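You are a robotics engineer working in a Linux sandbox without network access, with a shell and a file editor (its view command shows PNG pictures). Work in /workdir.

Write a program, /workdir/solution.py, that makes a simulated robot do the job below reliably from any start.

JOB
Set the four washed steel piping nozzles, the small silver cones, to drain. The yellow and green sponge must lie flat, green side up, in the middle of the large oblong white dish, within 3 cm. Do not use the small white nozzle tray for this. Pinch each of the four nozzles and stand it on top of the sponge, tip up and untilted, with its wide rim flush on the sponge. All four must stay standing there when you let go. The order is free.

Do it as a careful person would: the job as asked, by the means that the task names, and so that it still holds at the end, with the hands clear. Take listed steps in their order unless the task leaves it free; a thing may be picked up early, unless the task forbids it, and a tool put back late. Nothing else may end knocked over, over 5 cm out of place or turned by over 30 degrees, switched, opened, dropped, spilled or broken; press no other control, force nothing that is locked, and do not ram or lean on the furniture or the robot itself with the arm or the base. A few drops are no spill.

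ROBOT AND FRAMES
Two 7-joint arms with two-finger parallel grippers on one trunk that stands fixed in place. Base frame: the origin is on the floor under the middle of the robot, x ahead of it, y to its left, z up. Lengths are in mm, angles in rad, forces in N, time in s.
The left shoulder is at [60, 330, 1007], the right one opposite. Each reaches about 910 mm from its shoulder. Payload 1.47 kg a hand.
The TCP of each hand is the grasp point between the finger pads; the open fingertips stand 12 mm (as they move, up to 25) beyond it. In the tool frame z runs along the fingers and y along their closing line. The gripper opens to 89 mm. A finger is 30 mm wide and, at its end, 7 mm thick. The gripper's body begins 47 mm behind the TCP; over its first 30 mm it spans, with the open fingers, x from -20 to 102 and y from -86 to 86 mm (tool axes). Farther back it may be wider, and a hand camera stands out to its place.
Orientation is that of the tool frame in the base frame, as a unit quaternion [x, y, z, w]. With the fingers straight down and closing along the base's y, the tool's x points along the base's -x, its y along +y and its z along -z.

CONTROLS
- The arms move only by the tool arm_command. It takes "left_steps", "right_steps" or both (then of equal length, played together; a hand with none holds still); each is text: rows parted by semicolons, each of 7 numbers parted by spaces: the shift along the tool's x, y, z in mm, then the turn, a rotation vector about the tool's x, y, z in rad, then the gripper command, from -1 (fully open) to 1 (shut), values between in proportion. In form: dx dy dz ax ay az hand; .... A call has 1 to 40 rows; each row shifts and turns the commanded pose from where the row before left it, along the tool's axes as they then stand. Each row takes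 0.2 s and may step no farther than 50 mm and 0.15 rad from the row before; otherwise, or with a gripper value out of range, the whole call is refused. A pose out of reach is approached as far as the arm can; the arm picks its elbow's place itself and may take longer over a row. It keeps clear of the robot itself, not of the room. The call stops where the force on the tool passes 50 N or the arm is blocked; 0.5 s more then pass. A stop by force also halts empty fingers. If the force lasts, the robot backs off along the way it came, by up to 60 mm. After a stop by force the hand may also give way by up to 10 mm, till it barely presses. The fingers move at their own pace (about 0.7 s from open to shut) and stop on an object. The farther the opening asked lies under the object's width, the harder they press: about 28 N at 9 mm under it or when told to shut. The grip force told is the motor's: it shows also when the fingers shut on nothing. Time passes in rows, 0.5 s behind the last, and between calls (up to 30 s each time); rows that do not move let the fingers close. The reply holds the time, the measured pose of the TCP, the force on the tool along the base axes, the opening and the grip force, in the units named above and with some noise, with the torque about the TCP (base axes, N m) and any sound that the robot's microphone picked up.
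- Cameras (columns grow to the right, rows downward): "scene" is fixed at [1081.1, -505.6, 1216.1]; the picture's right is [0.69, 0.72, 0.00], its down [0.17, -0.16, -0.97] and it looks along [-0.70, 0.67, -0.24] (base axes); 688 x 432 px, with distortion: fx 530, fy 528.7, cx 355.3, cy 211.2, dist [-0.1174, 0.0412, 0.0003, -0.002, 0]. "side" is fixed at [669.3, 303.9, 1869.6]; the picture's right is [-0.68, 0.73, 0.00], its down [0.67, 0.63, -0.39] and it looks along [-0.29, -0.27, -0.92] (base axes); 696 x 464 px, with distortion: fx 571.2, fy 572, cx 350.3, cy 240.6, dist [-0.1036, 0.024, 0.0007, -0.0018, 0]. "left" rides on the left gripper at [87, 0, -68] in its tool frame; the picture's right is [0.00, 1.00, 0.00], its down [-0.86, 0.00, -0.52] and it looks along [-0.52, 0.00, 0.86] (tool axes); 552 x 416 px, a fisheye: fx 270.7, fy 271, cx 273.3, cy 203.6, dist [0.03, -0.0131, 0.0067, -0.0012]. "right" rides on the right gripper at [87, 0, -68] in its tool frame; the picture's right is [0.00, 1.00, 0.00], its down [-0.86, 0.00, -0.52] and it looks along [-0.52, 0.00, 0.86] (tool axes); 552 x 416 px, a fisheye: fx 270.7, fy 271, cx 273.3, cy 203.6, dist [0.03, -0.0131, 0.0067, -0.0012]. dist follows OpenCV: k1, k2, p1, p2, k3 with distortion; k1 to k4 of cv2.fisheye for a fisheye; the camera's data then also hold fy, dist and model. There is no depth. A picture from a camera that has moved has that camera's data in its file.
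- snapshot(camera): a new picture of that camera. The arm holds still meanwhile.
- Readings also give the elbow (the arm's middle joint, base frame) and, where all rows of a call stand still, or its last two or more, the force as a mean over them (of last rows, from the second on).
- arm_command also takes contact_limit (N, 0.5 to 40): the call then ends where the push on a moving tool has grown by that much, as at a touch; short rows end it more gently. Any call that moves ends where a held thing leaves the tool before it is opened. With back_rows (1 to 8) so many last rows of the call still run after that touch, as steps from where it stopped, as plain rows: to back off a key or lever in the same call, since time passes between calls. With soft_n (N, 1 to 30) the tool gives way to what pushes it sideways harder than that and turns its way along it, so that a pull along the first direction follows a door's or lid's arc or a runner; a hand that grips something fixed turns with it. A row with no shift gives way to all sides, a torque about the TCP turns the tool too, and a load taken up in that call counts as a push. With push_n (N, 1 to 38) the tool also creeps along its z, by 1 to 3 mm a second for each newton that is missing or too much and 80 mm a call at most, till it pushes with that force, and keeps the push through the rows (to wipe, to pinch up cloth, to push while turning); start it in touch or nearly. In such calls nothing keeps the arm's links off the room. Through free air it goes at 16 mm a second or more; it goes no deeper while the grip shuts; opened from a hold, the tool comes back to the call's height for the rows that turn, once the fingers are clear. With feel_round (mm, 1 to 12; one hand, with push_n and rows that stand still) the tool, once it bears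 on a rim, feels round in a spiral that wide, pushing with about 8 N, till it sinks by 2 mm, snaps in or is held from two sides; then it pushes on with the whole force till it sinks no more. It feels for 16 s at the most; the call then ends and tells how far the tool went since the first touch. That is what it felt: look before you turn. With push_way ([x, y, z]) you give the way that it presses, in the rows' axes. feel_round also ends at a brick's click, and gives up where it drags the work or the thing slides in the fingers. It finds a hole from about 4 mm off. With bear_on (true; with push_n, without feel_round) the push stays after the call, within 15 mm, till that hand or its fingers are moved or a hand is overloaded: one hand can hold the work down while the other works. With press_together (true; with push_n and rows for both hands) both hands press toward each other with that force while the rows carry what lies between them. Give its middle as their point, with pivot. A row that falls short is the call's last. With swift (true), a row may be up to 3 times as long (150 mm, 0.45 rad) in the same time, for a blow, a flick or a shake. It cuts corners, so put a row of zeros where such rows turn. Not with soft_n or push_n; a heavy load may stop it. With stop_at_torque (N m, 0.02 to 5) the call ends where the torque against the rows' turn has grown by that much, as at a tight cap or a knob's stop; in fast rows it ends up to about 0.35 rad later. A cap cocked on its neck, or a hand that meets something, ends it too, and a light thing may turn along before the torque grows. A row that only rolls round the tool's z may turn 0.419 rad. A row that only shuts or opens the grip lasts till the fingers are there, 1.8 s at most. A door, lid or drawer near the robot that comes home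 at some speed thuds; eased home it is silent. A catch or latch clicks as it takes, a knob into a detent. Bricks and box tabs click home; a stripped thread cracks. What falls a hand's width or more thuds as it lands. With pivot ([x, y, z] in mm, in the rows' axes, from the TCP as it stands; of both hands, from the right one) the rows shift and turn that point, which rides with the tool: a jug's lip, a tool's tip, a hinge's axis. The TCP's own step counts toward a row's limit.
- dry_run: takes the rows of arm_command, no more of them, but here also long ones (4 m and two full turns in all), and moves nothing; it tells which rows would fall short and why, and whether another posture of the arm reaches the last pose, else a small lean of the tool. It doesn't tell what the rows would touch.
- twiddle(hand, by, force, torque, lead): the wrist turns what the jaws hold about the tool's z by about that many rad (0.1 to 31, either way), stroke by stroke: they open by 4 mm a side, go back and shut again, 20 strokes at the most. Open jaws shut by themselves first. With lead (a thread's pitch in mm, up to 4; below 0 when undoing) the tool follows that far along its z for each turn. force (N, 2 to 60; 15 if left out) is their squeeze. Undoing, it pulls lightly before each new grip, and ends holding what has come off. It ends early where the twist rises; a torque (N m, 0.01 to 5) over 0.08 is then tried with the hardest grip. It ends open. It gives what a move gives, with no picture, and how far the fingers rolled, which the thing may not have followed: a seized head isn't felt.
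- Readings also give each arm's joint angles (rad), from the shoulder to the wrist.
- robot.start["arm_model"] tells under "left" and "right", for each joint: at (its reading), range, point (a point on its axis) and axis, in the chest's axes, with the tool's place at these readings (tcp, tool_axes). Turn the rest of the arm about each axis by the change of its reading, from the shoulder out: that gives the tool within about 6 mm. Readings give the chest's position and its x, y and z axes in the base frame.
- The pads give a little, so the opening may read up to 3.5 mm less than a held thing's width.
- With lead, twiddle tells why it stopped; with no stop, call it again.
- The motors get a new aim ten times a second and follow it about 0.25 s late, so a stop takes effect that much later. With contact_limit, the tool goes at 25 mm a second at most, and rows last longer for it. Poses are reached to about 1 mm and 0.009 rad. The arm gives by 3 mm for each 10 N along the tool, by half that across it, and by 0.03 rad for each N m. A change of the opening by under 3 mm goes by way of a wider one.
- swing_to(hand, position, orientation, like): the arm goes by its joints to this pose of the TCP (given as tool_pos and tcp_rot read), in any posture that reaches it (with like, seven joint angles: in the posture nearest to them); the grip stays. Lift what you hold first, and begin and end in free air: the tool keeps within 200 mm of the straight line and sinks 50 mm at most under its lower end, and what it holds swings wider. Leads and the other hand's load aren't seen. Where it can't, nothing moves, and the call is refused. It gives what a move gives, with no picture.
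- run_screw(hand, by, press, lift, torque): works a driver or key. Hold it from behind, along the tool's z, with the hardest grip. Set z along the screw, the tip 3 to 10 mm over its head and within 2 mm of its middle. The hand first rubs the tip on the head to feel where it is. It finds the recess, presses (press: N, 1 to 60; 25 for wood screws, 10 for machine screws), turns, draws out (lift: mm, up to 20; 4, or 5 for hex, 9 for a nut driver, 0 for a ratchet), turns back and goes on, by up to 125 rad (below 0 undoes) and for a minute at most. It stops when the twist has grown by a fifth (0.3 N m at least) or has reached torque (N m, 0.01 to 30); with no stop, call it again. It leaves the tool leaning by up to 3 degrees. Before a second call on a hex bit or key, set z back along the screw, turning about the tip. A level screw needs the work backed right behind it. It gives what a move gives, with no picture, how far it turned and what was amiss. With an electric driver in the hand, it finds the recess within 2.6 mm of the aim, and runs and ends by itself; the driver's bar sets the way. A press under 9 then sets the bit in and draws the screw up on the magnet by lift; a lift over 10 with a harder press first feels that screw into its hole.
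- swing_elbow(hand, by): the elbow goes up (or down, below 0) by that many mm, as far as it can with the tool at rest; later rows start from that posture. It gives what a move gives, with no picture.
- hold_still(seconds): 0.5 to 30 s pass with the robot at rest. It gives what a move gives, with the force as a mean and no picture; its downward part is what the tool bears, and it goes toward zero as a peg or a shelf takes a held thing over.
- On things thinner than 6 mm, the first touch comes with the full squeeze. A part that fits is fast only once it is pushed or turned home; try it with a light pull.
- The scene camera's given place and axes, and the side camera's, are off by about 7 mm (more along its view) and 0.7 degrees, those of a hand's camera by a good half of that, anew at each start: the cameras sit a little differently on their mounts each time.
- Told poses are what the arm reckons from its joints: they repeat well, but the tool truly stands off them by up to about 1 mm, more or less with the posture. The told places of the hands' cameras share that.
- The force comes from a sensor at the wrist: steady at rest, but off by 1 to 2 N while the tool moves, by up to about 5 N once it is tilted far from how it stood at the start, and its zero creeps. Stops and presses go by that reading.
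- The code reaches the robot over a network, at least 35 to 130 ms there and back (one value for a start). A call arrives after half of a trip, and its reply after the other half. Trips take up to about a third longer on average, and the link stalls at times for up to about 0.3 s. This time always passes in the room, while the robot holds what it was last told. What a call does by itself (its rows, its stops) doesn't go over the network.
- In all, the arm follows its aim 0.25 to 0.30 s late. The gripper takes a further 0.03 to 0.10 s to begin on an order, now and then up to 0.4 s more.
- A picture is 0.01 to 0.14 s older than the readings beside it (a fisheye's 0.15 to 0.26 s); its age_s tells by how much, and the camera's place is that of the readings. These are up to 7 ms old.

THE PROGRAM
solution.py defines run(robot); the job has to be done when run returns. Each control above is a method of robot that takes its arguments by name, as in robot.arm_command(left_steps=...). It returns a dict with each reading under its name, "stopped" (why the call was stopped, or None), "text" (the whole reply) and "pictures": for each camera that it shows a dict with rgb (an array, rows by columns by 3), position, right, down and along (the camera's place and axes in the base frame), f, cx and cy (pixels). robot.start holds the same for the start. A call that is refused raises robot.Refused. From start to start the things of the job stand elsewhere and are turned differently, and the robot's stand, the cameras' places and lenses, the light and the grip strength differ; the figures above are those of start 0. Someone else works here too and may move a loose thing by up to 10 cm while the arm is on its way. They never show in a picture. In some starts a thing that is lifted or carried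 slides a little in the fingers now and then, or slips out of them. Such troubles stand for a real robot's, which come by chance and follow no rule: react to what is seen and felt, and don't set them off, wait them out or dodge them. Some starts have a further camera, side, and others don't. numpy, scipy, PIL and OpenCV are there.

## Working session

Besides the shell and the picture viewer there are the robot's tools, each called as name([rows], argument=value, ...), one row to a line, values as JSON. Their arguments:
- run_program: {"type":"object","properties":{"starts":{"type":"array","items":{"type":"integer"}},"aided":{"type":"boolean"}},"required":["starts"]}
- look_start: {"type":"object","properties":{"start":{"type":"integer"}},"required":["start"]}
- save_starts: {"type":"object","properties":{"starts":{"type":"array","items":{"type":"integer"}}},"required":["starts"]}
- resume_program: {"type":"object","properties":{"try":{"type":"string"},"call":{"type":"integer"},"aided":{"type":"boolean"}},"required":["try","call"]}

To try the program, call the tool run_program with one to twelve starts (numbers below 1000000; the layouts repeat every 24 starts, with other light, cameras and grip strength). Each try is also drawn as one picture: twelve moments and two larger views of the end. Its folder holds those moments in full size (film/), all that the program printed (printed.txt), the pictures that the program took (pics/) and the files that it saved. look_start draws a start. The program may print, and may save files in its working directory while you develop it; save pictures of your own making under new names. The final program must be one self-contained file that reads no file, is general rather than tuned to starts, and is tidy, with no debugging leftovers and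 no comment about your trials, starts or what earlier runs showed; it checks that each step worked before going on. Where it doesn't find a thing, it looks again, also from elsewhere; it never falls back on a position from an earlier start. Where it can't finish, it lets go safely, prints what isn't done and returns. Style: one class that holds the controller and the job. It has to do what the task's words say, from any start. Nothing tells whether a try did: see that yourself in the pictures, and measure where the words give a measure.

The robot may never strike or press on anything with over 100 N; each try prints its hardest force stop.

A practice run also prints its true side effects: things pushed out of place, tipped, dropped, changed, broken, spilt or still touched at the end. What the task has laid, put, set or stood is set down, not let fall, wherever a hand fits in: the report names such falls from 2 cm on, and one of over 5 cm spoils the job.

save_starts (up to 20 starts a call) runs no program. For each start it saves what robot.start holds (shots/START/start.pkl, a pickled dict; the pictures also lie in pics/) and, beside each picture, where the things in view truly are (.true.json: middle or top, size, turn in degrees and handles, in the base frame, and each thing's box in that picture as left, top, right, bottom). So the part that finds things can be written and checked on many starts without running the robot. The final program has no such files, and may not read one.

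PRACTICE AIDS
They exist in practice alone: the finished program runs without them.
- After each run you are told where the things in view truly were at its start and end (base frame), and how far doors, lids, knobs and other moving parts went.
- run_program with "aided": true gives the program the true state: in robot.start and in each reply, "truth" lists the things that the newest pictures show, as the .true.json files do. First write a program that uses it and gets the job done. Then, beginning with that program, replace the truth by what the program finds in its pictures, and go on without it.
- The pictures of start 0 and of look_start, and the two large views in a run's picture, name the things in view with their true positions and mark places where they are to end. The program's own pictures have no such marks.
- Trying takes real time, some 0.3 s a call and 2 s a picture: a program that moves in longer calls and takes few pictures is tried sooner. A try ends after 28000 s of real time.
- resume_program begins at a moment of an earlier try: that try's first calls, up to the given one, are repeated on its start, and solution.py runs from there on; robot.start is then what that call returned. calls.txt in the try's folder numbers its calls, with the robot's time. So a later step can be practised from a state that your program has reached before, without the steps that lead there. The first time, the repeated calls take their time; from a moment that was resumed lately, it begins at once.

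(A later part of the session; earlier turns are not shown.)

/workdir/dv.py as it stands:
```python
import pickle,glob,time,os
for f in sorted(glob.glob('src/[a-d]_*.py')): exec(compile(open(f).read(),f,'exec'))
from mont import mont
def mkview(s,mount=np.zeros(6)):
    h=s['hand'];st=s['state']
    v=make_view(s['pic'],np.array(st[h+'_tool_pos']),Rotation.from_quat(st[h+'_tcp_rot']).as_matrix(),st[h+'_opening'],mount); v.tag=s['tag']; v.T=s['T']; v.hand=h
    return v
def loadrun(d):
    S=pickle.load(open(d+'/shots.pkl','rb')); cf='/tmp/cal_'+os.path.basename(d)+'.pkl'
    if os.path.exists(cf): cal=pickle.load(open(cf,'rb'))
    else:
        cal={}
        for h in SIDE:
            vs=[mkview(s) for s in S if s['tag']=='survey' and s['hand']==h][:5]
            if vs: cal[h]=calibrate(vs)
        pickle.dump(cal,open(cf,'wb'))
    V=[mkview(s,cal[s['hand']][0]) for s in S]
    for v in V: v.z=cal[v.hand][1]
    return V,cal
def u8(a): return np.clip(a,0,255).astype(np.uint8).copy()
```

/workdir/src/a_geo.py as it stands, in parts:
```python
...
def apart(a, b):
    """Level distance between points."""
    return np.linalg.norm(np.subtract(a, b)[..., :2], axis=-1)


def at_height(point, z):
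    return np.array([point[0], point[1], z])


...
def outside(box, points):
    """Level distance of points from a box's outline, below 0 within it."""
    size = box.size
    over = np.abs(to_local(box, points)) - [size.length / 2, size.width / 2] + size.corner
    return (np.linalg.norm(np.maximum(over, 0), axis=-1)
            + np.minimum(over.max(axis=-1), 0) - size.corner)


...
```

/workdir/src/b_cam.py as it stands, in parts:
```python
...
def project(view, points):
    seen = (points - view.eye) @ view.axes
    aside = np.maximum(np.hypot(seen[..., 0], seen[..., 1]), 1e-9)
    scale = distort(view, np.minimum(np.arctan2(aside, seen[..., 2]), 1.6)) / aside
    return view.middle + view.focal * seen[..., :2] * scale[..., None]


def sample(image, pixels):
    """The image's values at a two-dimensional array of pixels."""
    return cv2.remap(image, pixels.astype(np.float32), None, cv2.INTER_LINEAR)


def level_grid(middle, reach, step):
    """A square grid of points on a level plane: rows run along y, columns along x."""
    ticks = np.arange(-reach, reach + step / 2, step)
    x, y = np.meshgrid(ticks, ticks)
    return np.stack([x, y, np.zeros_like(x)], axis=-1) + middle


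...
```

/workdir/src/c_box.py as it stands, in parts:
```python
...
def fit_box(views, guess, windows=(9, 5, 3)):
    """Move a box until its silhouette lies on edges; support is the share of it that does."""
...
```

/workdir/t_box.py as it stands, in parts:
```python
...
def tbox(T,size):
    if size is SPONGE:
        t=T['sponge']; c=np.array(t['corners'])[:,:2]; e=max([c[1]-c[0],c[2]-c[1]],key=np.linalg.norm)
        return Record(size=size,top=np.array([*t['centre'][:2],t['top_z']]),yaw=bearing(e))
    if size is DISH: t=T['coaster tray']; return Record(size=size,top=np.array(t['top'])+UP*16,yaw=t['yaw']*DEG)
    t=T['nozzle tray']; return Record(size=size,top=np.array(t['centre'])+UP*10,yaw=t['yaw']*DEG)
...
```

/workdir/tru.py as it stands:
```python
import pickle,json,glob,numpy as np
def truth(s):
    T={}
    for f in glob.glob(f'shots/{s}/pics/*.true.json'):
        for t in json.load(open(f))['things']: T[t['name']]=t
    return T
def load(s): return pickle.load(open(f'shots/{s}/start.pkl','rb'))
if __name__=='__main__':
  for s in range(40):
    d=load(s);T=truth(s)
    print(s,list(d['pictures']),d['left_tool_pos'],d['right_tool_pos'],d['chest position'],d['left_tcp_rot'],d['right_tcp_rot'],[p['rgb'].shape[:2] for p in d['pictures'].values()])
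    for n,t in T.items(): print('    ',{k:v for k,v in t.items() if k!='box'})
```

View /tmp/m.png

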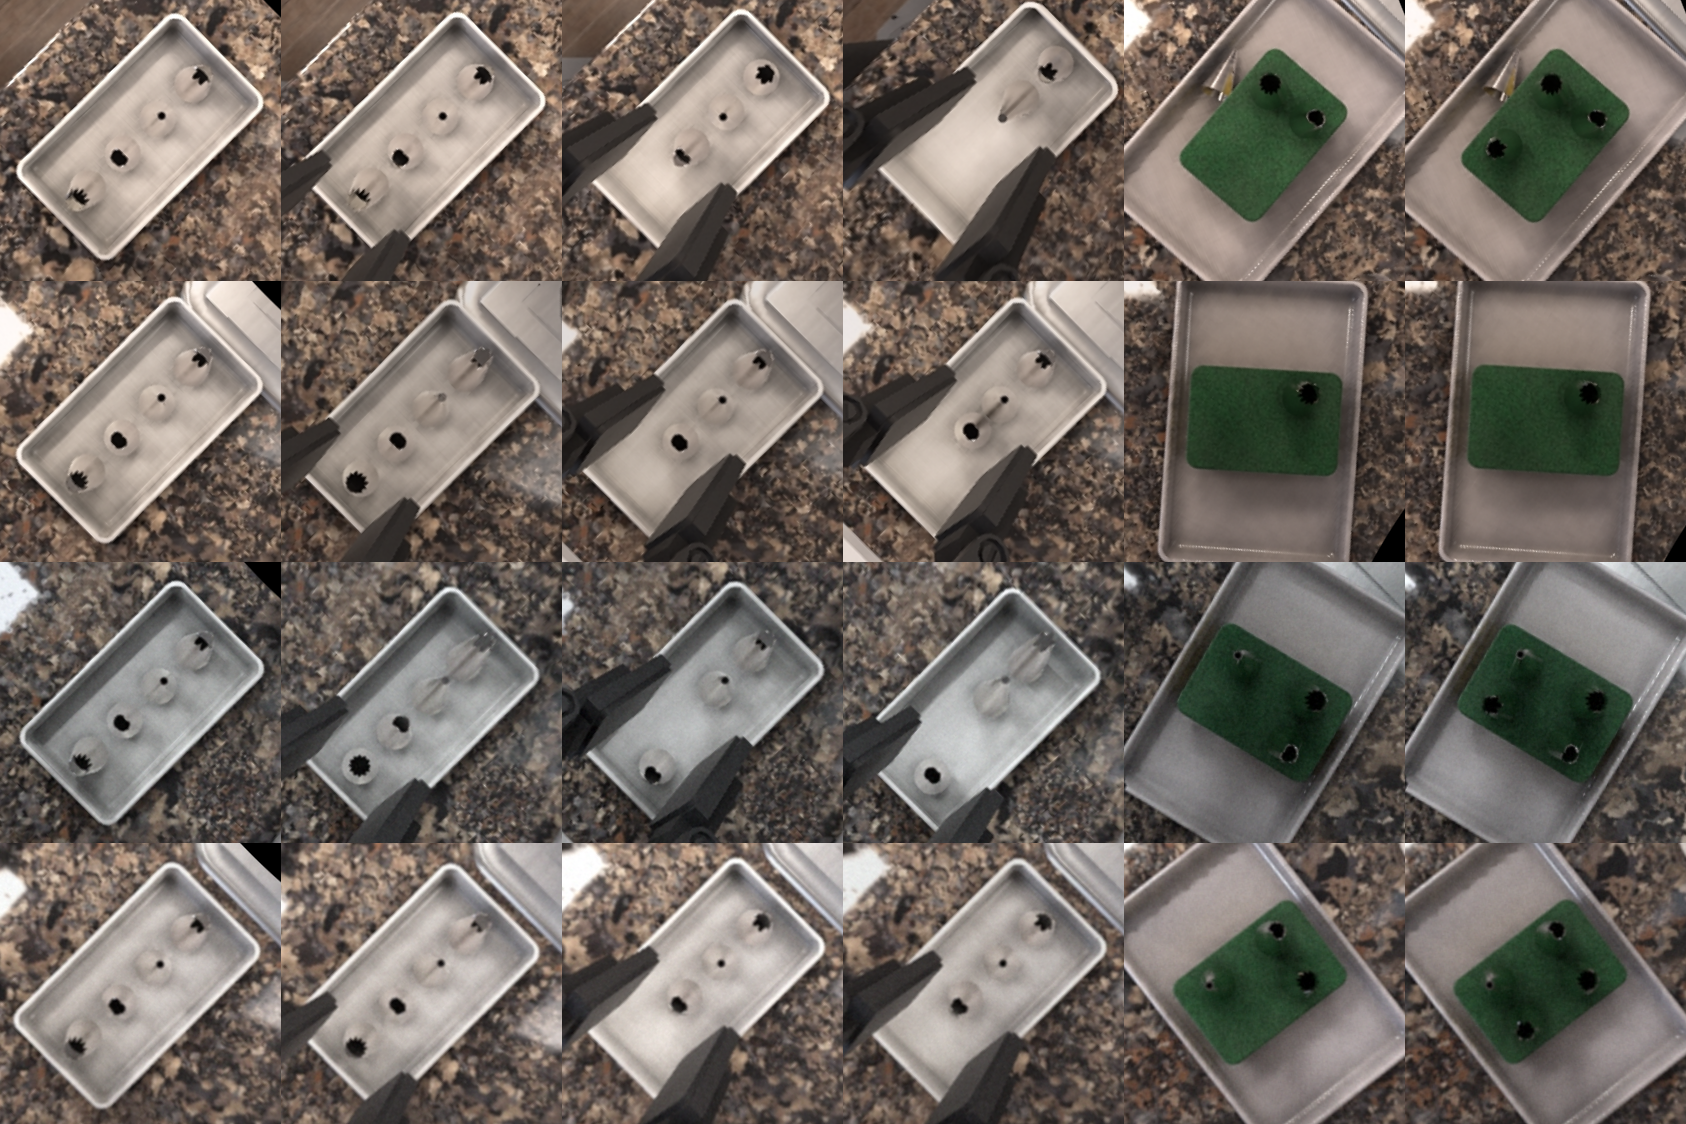

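```bash
cd /workdir && cat > src/d_noz.py <<'EOF'
# ---------------------------------------------------------------- nozzles

def disc(diameter):
    return cv2.getStructuringElement(cv2.MORPH_ELLIPSE, (diameter, diameter))


def dark_tips(view, floor):
    """Bases of nozzles standing at the height floor, from the black holes in their tips."""
    step, z = 0.5, floor + NOZZLE_HEIGHT - 1
    grid = level_grid(at_height(view.eye, z), 0.45 * (view.eye[2] - z), step)
    pixels = project(view, grid)
    light = cv2.GaussianBlur(sample(view.rgb[..., 1], pixels), (0, 0), 1) + 3
    dark = 1 - light / cv2.morphologyEx(light, cv2.MORPH_CLOSE, disc(31))
    free = cv2.erode(sample(view.free, pixels), disc(9), borderValue=0) > 0.99
    labels, count = ndimage.label(cv2.dilate((dark > 0.3).astype(np.uint8), disc(5)))
    tips = []
    for label in range(1, count + 1):
        blob = labels == label
        depth = dark[blob].max()
        core = blob & (dark > 0.6 * depth)
        (x, y), radius = cv2.minEnclosingCircle(grid[core][:, :2].astype(np.float32))
        if free[blob].all() and radius < 8:
            tips.append(Record(base=np.array([x, y, floor]), score=depth, radius=radius, mean=grid[core].mean(axis=0)))
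    return tips


EOF
cat > t_tip.py <<'EOF'
from t_box import *
for d in sorted(glob.glob(sys.argv[1])):
    V,cal=loadrun(d); print(d)
    for v in V:
        if v.tag not in('tray','nozhover','dish'): continue
        size=SPONGE if v.tag=='dish' else TRAY
        b=tbox(v.T,size); floor=b.top[2] if size is SPONGE else b.top[2]-16
        fb=fit_box([v],b); bias=(fb.top-b.top)*[1,1,0]
        N={n[:2]:np.array(t['centre']) for n,t in v.T.items() if n.endswith('nozzle') and outside(b,np.array(t['centre']))<0 and apart(t['centre'],v.eye)<0.36*(v.eye[2]-floor-33)}
        out=[]
        for t in dark_tips(v,floor):
            if outside(b,t.base)>-7: continue
            n=min(N,key=lambda n:apart(N[n],t.base),default=None)
            if n and apart(N[n],t.base)<7: out.append('%s a%d e%.1f/%.1f d%.2f r%.1f'%(n,np.degrees(apart(N[n],v.eye)/(v.eye[2]-floor-33)),apart(N[n]+bias,t.base),apart(N[n]+bias,t.mean),t.score,t.radius)); del N[n]
            else: out.append('FALSE d%.2f r%.1f'%(t.score,t.radius))
        if out or N: print('  ',v.tag,int(v.eye[2]-floor-33),' | '.join(out),'MISS %s'%list(N) if N else '')
EOF
python3 t_tip.py 'runs/005*'
```

```text
runs/005_start0
   tray 150 st a16 e2.4/2.3 d0.91 r3.6 | FALSE d0.32 r2.5 | FALSE d0.30 r1.5 | ro a5 e0.6/0.5 d0.95 r1.6 | le a6 e0.6/0.7 d0.93 r4.1 | fl a18 e1.4/2.1 d0.92 r4.4 | FALSE d0.36 r7.1 
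   nozhover 148 ro a2 e0.3/0.3 d0.94 r1.6 | le a10 e0.7/0.6 d0.94 r4.0 | FALSE d0.91 r3.2 | FALSE d0.31 r1.5 MISS ['st']
   dish 148 fl a9 e0.3/0.2 d0.94 r5.0 | FALSE d0.40 r4.3 
   tray 150 st a16 e2.5/2.2 d0.91 r3.9 | ro a5 e0.5/0.5 d0.95 r1.6 | le a6 e0.7/0.6 d0.93 r4.3 
   nozhover 152 st a5 e0.5/0.4 d0.94 r4.5 | FALSE d0.31 r2.0 | ro a5 e1.0/1.0 d0.94 r1.5 | le a17 e1.1/1.0 d0.94 r4.1 
   dish 147 fl a8 e0.6/0.6 d0.94 r4.9 | le a10 e0.2/0.4 d0.94 r4.1 | FALSE d0.37 r3.1 
   tray 152 st a16 e1.9/2.1 d0.90 r3.7 | ro a5 e0.1/0.2 d0.96 r1.6 
   nozhover 142 st a14 e0.9/1.1 d0.93 r4.3 | FALSE d0.64 r2.6 
   dish 147 fl a8 e0.7/0.6 d0.93 r4.9 | le a11 e1.1/0.9 d0.95 r3.8 
   tray 151 st a16 e2.6/2.2 d0.93 r3.8 
   nozhover 142 FALSE d0.74 r5.1 
   dish 148 fl a8 e0.6/0.5 d0.93 r4.9 | FALSE d0.38 r5.6 | le a10 e1.0/0.7 d0.94 r4.1 | st a10 e0.5/0.5 d0.94 r4.2 | FALSE d0.33 r2.2 
runs/005_start1
   tray 151 ro a6 e0.9/0.9 d0.95 r1.6 | le a4 e0.9/1.0 d0.93 r4.0 | FALSE d0.30 r1.1 | fl a15 e1.0/1.3 d0.90 r4.3 | FALSE d0.33 r3.0 | FALSE d0.31 r3.6 MISS ['st']
   nozhover 157 FALSE d0.68 r6.2 | ro a15 e1.0/0.9 d0.44 r2.4 | le a4 e1.0/0.9 d0.95 r4.1 | fl a6 e1.0/1.1 d0.93 r5.0 
   dish 148 fl a10 e1.0/0.9 d0.94 r4.7 | FALSE d0.32 r3.0 
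   tray 150 st a18 e1.6/1.3 d0.91 r3.4 | ro a7 e1.1/1.1 d0.95 r1.6 | le a4 e0.6/0.4 d0.93 r4.1 
   nozhover 158 st a19 e1.7/1.6 d0.93 r3.1 | ro a9 e1.3/1.3 d0.94 r1.5 | le a1 e1.0/0.5 d0.96 r4.1 
   dish 150 fl a10 e0.8/0.9 d0.94 r4.9 | FALSE d0.33 r3.8 
   tray 152 st a18 e2.4/2.3 d0.92 r3.4 MISS ['ro', 'le']
   nozhover 157  MISS ['st', 'ro', 'le']
   dish 147 fl a10 e1.0/0.9 d0.94 r4.8 | FALSE d0.32 r3.5 
   tray 149 FALSE d0.30 r1.5 MISS ['st', 'ro', 'le']
   nozhover 158 FALSE d0.30 r2.2 MISS ['st', 'ro', 'le']
   dish 149 fl a10 e1.1/0.8 d0.93 r5.0 | FALSE d0.35 r3.8 
   tray 152  MISS ['st', 'ro', 'le']
   nozhover 158  MISS ['st', 'ro', 'le']
   dish 146 fl a10 e1.0/0.8 d0.94 r5.1 | FALSE d0.35 r4.1 
   tray 150 FALSE d0.30 r1.3 MISS ['st', 'ro', 'le']
   nozhover 158  MISS ['st', 'ro', 'le']
   dish 146 fl a10 e0.9/0.9 d0.95 r5.1 | FALSE d0.34 r4.8 
   tray 152  MISS ['ro', 'le']
   nozhover 158  MISS ['st', 'ro', 'le']
   dish 143 fl a11 e0.7/0.7 d0.94 r4.7 | FALSE d0.33 r3.4 
   tray 150 FALSE d0.30 r1.1 MISS ['ro', 'le']
   nozhover 157  MISS ['st', 'ro', 'le']
   dish 148 fl a10 e0.9/0.8 d0.94 r4.8 | FALSE d0.30 r1.5 
   tray 151 FALSE d0.30 r1.3 | ro a14 e5.1/5.1 d0.31 r1.1 MISS ['le']
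   nozhover 158  MISS ['st', 'ro', 'le']
runs/005_start20
   tray 146 st a18 e3.1/3.0 d0.94 r3.2 | FALSE d0.33 r1.9 | FALSE d0.33 r3.0 | ro a6 e0.4/0.3 d0.95 r1.5 | FALSE d0.32 r3.3 | le a4 e0.5/0.8 d0.95 r4.1 | FALSE d0.44 r3.5 | fl a16 e0.7/0.9 d0.92 r4.3 
   nozhover 154 FALSE d0.49 r2.2 | le a11 e1.4/0.8 d0.90 r4.1 | FALSE d0.35 r2.8 | fl a0 e0.8/0.8 d0.94 r5.0 
   dish 142 fl a10 e0.6/0.7 d0.93 r4.8 
   tray 144 st a18 e2.4/2.3 d0.92 r3.3 | FALSE d0.31 r1.5 | FALSE d0.35 r3.0 | ro a6 e0.9/0.9 d0.95 r1.5 | FALSE d0.32 r1.8 | le a5 e0.9/0.8 d0.93 r4.0 | FALSE d0.38 r4.1 
   nozhover 154 FALSE d0.83 r2.8 | FALSE d0.32 r2.9 | ro a11 e1.1/1.1 d0.88 r1.6 | le a11 e1.1/0.5 d0.95 r4.1 | FALSE d0.33 r2.5 
   dish 141 fl a10 e0.4/0.5 d0.93 r4.6 
   tray 144 st a17 e2.3/2.4 d0.91 r3.3 | FALSE d0.35 r3.6 | ro a6 e0.8/0.9 d0.94 r1.6 | FALSE d0.30 r1.1 | le a17 e2.1/2.1 d0.91 r4.0 
   nozhover 154 FALSE d0.50 r1.8 | le a0 e1.0/0.8 d0.95 r4.1 | FALSE d0.42 r3.5 
   dish 141 fl a10 e1.0/0.9 d0.94 r4.7 | FALSE d0.43 r5.3 | FALSE d0.33 r2.7 | le a11 e0.3/0.1 d0.96 r3.7 
   tray 145 st a17 e2.8/2.8 d0.93 r3.2 | FALSE d0.31 r1.6 | FALSE d0.35 r3.1 | ro a6 e0.3/0.3 d0.95 r1.6 
   nozhover 152 st a3 e0.7/0.6 d0.93 r4.4 | FALSE d0.35 r3.2 | FALSE d0.36 r3.4 | ro a7 e0.7/0.6 d0.95 r1.6 
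   dish 142 ro a10 e0.5/0.5 d0.87 r1.1 | FALSE d0.49 r5.6 | fl a10 e1.2/1.0 d0.92 r4.7 | le a11 e0.3/0.5 d0.94 r3.8 
   tray 145 FALSE d0.30 r1.1 | FALSE d0.33 r2.8 MISS ['st']
   nozhover 152 FALSE d0.46 r3.8 | st a8 e1.3/1.0 d0.94 r4.4 | FALSE d0.35 r2.4 
   dish 142 ro a10 e0.7/0.5 d0.85 r1.1 | FALSE d0.43 r5.3 | fl a10 e0.2/0.1 d0.93 r4.7 | FALSE d0.34 r5.0 | st a10 e0.8/0.6 d0.94 r4.3 | FALSE d0.40 r3.3 | FALSE d0.49 r6.5 | FALSE d0.34 r1.7 | FALSE d0.31 r1.7 | le a11 e0.7/0.4 d0.93 r3.9 
runs/005_start6
   tray 147 FALSE d0.63 r5.0 | FALSE d0.31 r1.5 | st a19 e2.6/2.5 d0.90 r3.3 | FALSE d0.30 r2.9 | ro a7 e0.8/0.8 d0.91 r1.5 | le a5 e0.4/0.4 d0.95 r4.0 | fl a16 e1.5/1.7 d0.91 r4.3 | FALSE d0.33 r3.2 
   nozhover 152 FALSE d0.63 r5.3 | FALSE d0.31 r3.2 | FALSE d0.76 r5.2 | FALSE d0.30 r1.5 | FALSE d0.31 r3.2 | FALSE d0.30 r2.7 | ro a12 e1.1/1.0 d0.84 r1.5 | le a1 e0.8/0.6 d0.95 r3.9 | fl a10 e0.6/0.7 d0.92 r4.6 | FALSE d0.31 r2.6 
   dish 146 fl a12 e0.2/0.1 d0.95 r4.4 | FALSE d0.35 r2.5 
   tray 147 FALSE d0.63 r4.8 | FALSE d0.34 r6.2 | st a19 e2.4/2.5 d0.91 r3.3 | FALSE d0.31 r1.5 | FALSE d0.32 r2.3 | ro a7 e0.7/0.7 d0.91 r1.4 | le a5 e0.8/0.4 d0.95 r4.0 
   nozhover 153 FALSE d0.31 r2.0 | ro a2 e0.5/0.4 d0.89 r1.5 | le a10 e1.1/0.6 d0.92 r4.0 MISS ['st']
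   dish 146 fl a13 e0.2/0.0 d0.94 r4.5 
   tray 147 FALSE d0.33 r4.1 | ro a6 e0.8/0.8 d0.90 r1.5 | le a5 e0.7/0.8 d0.95 r4.0 MISS ['st']
   nozhover 153 ro a2 e0.6/0.6 d0.89 r1.5 | le a10 e0.8/0.7 d0.91 r3.9 MISS ['st']
   dish 146 fl a13 e0.1/0.2 d0.94 r4.4 
   tray 149 FALSE d0.67 r5.0 | st a18 e2.0/1.9 d0.91 r3.3 | FALSE d0.30 r2.9 | ro a7 e0.8/0.8 d0.90 r1.5 | le a6 e0.9/0.9 d0.95 r3.9 
   nozhover 152 FALSE d0.65 r4.9 | FALSE d0.32 r4.4 | st a14 e1.2/1.1 d0.88 r3.8 | FALSE d0.31 r1.6 | ro a4 e0.7/0.8 d0.90 r1.5 | le a10 e1.3/1.0 d0.93 r4.0 
   dish 145 le a10 e0.4/0.6 d0.95 r3.9 | FALSE d0.40 r6.1 | FALSE d0.30 r1.1 | fl a13 e0.6/0.8 d0.95 r4.6 
   tray 150 ro a7 e0.8/0.9 d0.89 r1.5 MISS ['st']
   nozhover 153 st a2 e0.8/0.8 d0.92 r4.1 | FALSE d0.31 r2.0 | ro a10 e1.1/1.1 d0.84 r1.6 
   dish 145 le a10 e0.8/1.0 d0.94 r3.5 | FALSE d0.54 r4.0 | fl a11 e0.6/0.6 d0.95 r4.7 | ro a8 e0.5/0.5 d0.81 r1.0 | FALSE d0.36 r5.3 
   tray 147 FALSE d0.62 r4.8 | FALSE d0.31 r4.6 | st a19 e3.4/3.1 d0.89 r3.2 | FALSE d0.30 r1.5 | FALSE d0.30 r1.5 
   nozhover 155 st a6 e1.8/1.8 d0.94 r4.3 
   dish 145 le a10 e0.8/0.8 d0.94 r3.8 | FALSE d0.55 r4.2 | fl a11 e0.6/0.6 d0.94 r4.5 | ro a7 e0.3/0.4 d0.78 r1.0 | FALSE d0.41 r3.8 | st a11 e0.7/0.7 d0.94 r4.2 
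```

```bash
cd /workdir && df -h . | tail -1; du -sh runs/*|head -20; ls runs/005_start20 runs/005_start20/pics | head -30; ls runs/005_start20/pics | wc -l; python3 - <<'EOF'
from tru import *
d=load(0)
for h in ('left','right'):
    m=d['arm_model'][h]; print(h,{k:(v if k!='joints' else [(j['at'],j['range']) for j in v]) for k,v in m.items()})
print({tuple(load(s)['chest position']) for s in range(40)})
print(np.array([load(s)['left_tool_pos']+load(s)['right_tool_pos'] for s in range(40)]).min(0),np.array([load(s)['left_tool_pos']+load(s)['right_tool_pos'] for s in range(40)]).max(0))
print(truth(0))
EOF
```

```text
/dev/vda        252G  1.9G   80G   3% /
48M	runs/003_start4
4.7M	runs/004_start4
37M	runs/005_start0
51M	runs/005_start1
47M	runs/005_start20
45M	runs/005_start6
8.0M	runs/006_start12
7.2M	runs/007_start12
7.0M	runs/007_start20
6.9M	runs/008_start1
7.3M	runs/008_start6
7.2M	runs/009_start0
7.2M	runs/009_start4
7.4M	runs/009_start6
runs/005_start20:
calls.txt
film
film.png
log.txt
pics
printed.txt
shots.pkl
solution.py

runs/005_start20/pics:
000_left.json
000_left.png
000_right.json
000_right.png
000_scene.json
000_scene.png
000_side.json
000_side.png
005_left.json
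005_left.png
007_left.json
007_left.png
010_left.json
010_left.png
012_left.json
012_left.png
015_left.json
015_left.png
020_right.json
86
left {'at': [1.00758, -0.45274, -0.34715, 1.73119, -0.15499, 1.83626, -2.48989], 'range': [[-3.05433, 3.05433], [-2.02458, 2.05949], [-3.05433, 3.05433], [-0.05236, 3.15905], [-3.05433, 3.05433], [-1.65806, 3.10669], [-3.05433, 3.05433]], 'point': [[60.0, 330.0, 0.0], [60.0, 330.0, 0.0], [-8.4, 438.4, 263.5], [30.4, 410.4, 285.1], [284.3, 231.5, 448.8], [284.3, 231.5, 448.8], [344.7, 185.4, 351.8]], 'axis': [[0.0, 0.0, -1.0], [0.8455, 0.5339, 0.0], [0.2336, -0.3699, -0.8992], [0.6318, 0.7607, -0.1488], [-0.7669, 0.5856, -0.2624], [0.6068, 0.7948, 0.0002], [-0.0002, -0.0002, 1.0]], 'slides': [False, False, False, False, False, False, False], 'tcp': [344.8, 185.4, 202.0], 'tool_axes': [[-1.0, 0.0003, -0.0002], [0.0003, 1.0, 0.0002], [0.0002, 0.0002, -1.0]]}
right {'at': [0.72065, -0.17122, -0.09111, 1.45979, -0.0171, 1.85214, -2.51484], 'range': [[-3.05433, 3.05433], [-2.02458, 2.05949], [-3.05433, 3.05433], [-0.05236, 3.15905], [-3.05433, 3.05433], [-1.65806, 3.10669], [-3.05433, 3.05433]], 'point': [[60.0, -330.0, 0.0], [60.0, -330.0, 0.0], [22.5, -362.9, 288.7], [64.4, -332.5, 297.6], [314.2, -153.3, 467.2], [314.2, -153.3, 467.2], [375.8, -108.8, 370.2]], 'axis': [[0.0, 0.0, 1.0], [-0.6599, 0.7513, 0.0], [-0.128, -0.1124, 0.9854], [-0.5898, 0.8074, 0.0155], [0.7782, 0.5632, 0.2778], [-0.5861, 0.8103, -0.0009], [0.0006, -0.0007, -1.0]], 'slides': [False, False, False, False, False, False, False], 'tcp': [375.9, -108.9, 220.4], 'tool_axes': [[-1.0, 0.0005, -0.0006], [0.0005, 1.0, -0.0007], [0.0006, -0.0007, -1.0]]}
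{(0.2, -0.2, 1007.0), (0.1, 0.1, 1007.1), (-0.1, 0.1, 1007.0), (-0.1, 0.1, 1007.1), (-0.1, 0.1, 1006.8), (-0.1, 0.1, 1006.9), (-0.2, -0.1, 1007.1), (-0.0, -0.1, 1007.2), (0.1, -0.1, 1007.0), (-0.0, 0.2, 1006.9), (-0.0, 0.0, 1007.0), (0.0, -0.1, 1006.9), (0.1, -0.1, 1007.2), (-0.0, 0.0, 1007.1), (-0.2, -0.1, 1006.9), (-0.0, -0.0, 1007.2), (0.2, -0.1, 1006.8), (0.1, -0.0, 1007.0), (-0.0, 0.0, 1006.9), (-0.1, -0.0, 1007.0), (0.0, 0.1, 1007.0), (0.0, 0.1, 1007.1), (-0.3, 0.1, 1007.0), (-0.1, -0.0, 1007.2), (0.0, 0.1, 1007.2), (0.1, 0.1, 1007.0), (0.1, -0.0, 1006.9), (-0.1, -0.0, 1006.9)}
[ 318.    28.9 1125.4  315.2 -301.2 1129.9] [ 528.3  218.6 1230.5  385.   -73.4 1231.5]
{'sponge': {'name': 'sponge', 'centre': [447.0, 255.0, 926.0], 'corners': [[396.0, 237.0, 913.0], [444.0, 201.0, 927.0], [498.0, 272.0, 939.0], [450.0, 308.0, 913.0]], 'top_z': 942.0, 'box': [282, 154, 355, 225]}, 'coaster tray': {'name': 'coaster tray', 'top': [702.0, 11.0, 914.0], 'size': [192.0, 122.0], 'yaw': 131.0}, 'star nozzle': {'name': 'star nozzle', 'centre': [556.0, -116.0, 931.0], 'size': [22.0, 21.0, 34.0], 'yaw': 135.0, 'tilt': 0, 'foot_top_z': [914.0, 948.0], 'box': [107, 233, 123, 253]}, 'round nozzle': {'name': 'round nozzle', 'centre': [535.0, -95.0, 931.0], 'size': [22.0, 21.0, 34.0], 'yaw': 135.0, 'tilt': 0, 'foot_top_z': [914.0, 948.0], 'box': [114, 225, 129, 243]}, 'leaf nozzle': {'name': 'leaf nozzle', 'centre': [513.0, -74.0, 931.0], 'size': [22.0, 21.0, 34.0], 'yaw': 135.0, 'tilt': 0, 'foot_top_z': [914.0, 948.0], 'box': [120, 215, 136, 234]}, 'fluted nozzle': {'name': 'fluted nozzle', 'centre': [492.0, -52.0, 931.0], 'size': [22.0, 21.0, 34.0], 'yaw': 135.0, 'tilt': 0, 'foot_top_z': [914.0, 948.0], 'box': [125, 206, 142, 225]}, 'nozzle tray': {'name': 'nozzle tray', 'centre': [524.0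, -84.0, 920.0], 'size': [130.0, 75.0, 20.0], 'yaw': 135.0, 'tilt': 0, 'foot_top_z': [910.0, 930.0], 'box': [96, 192, 158, 261]}}
```

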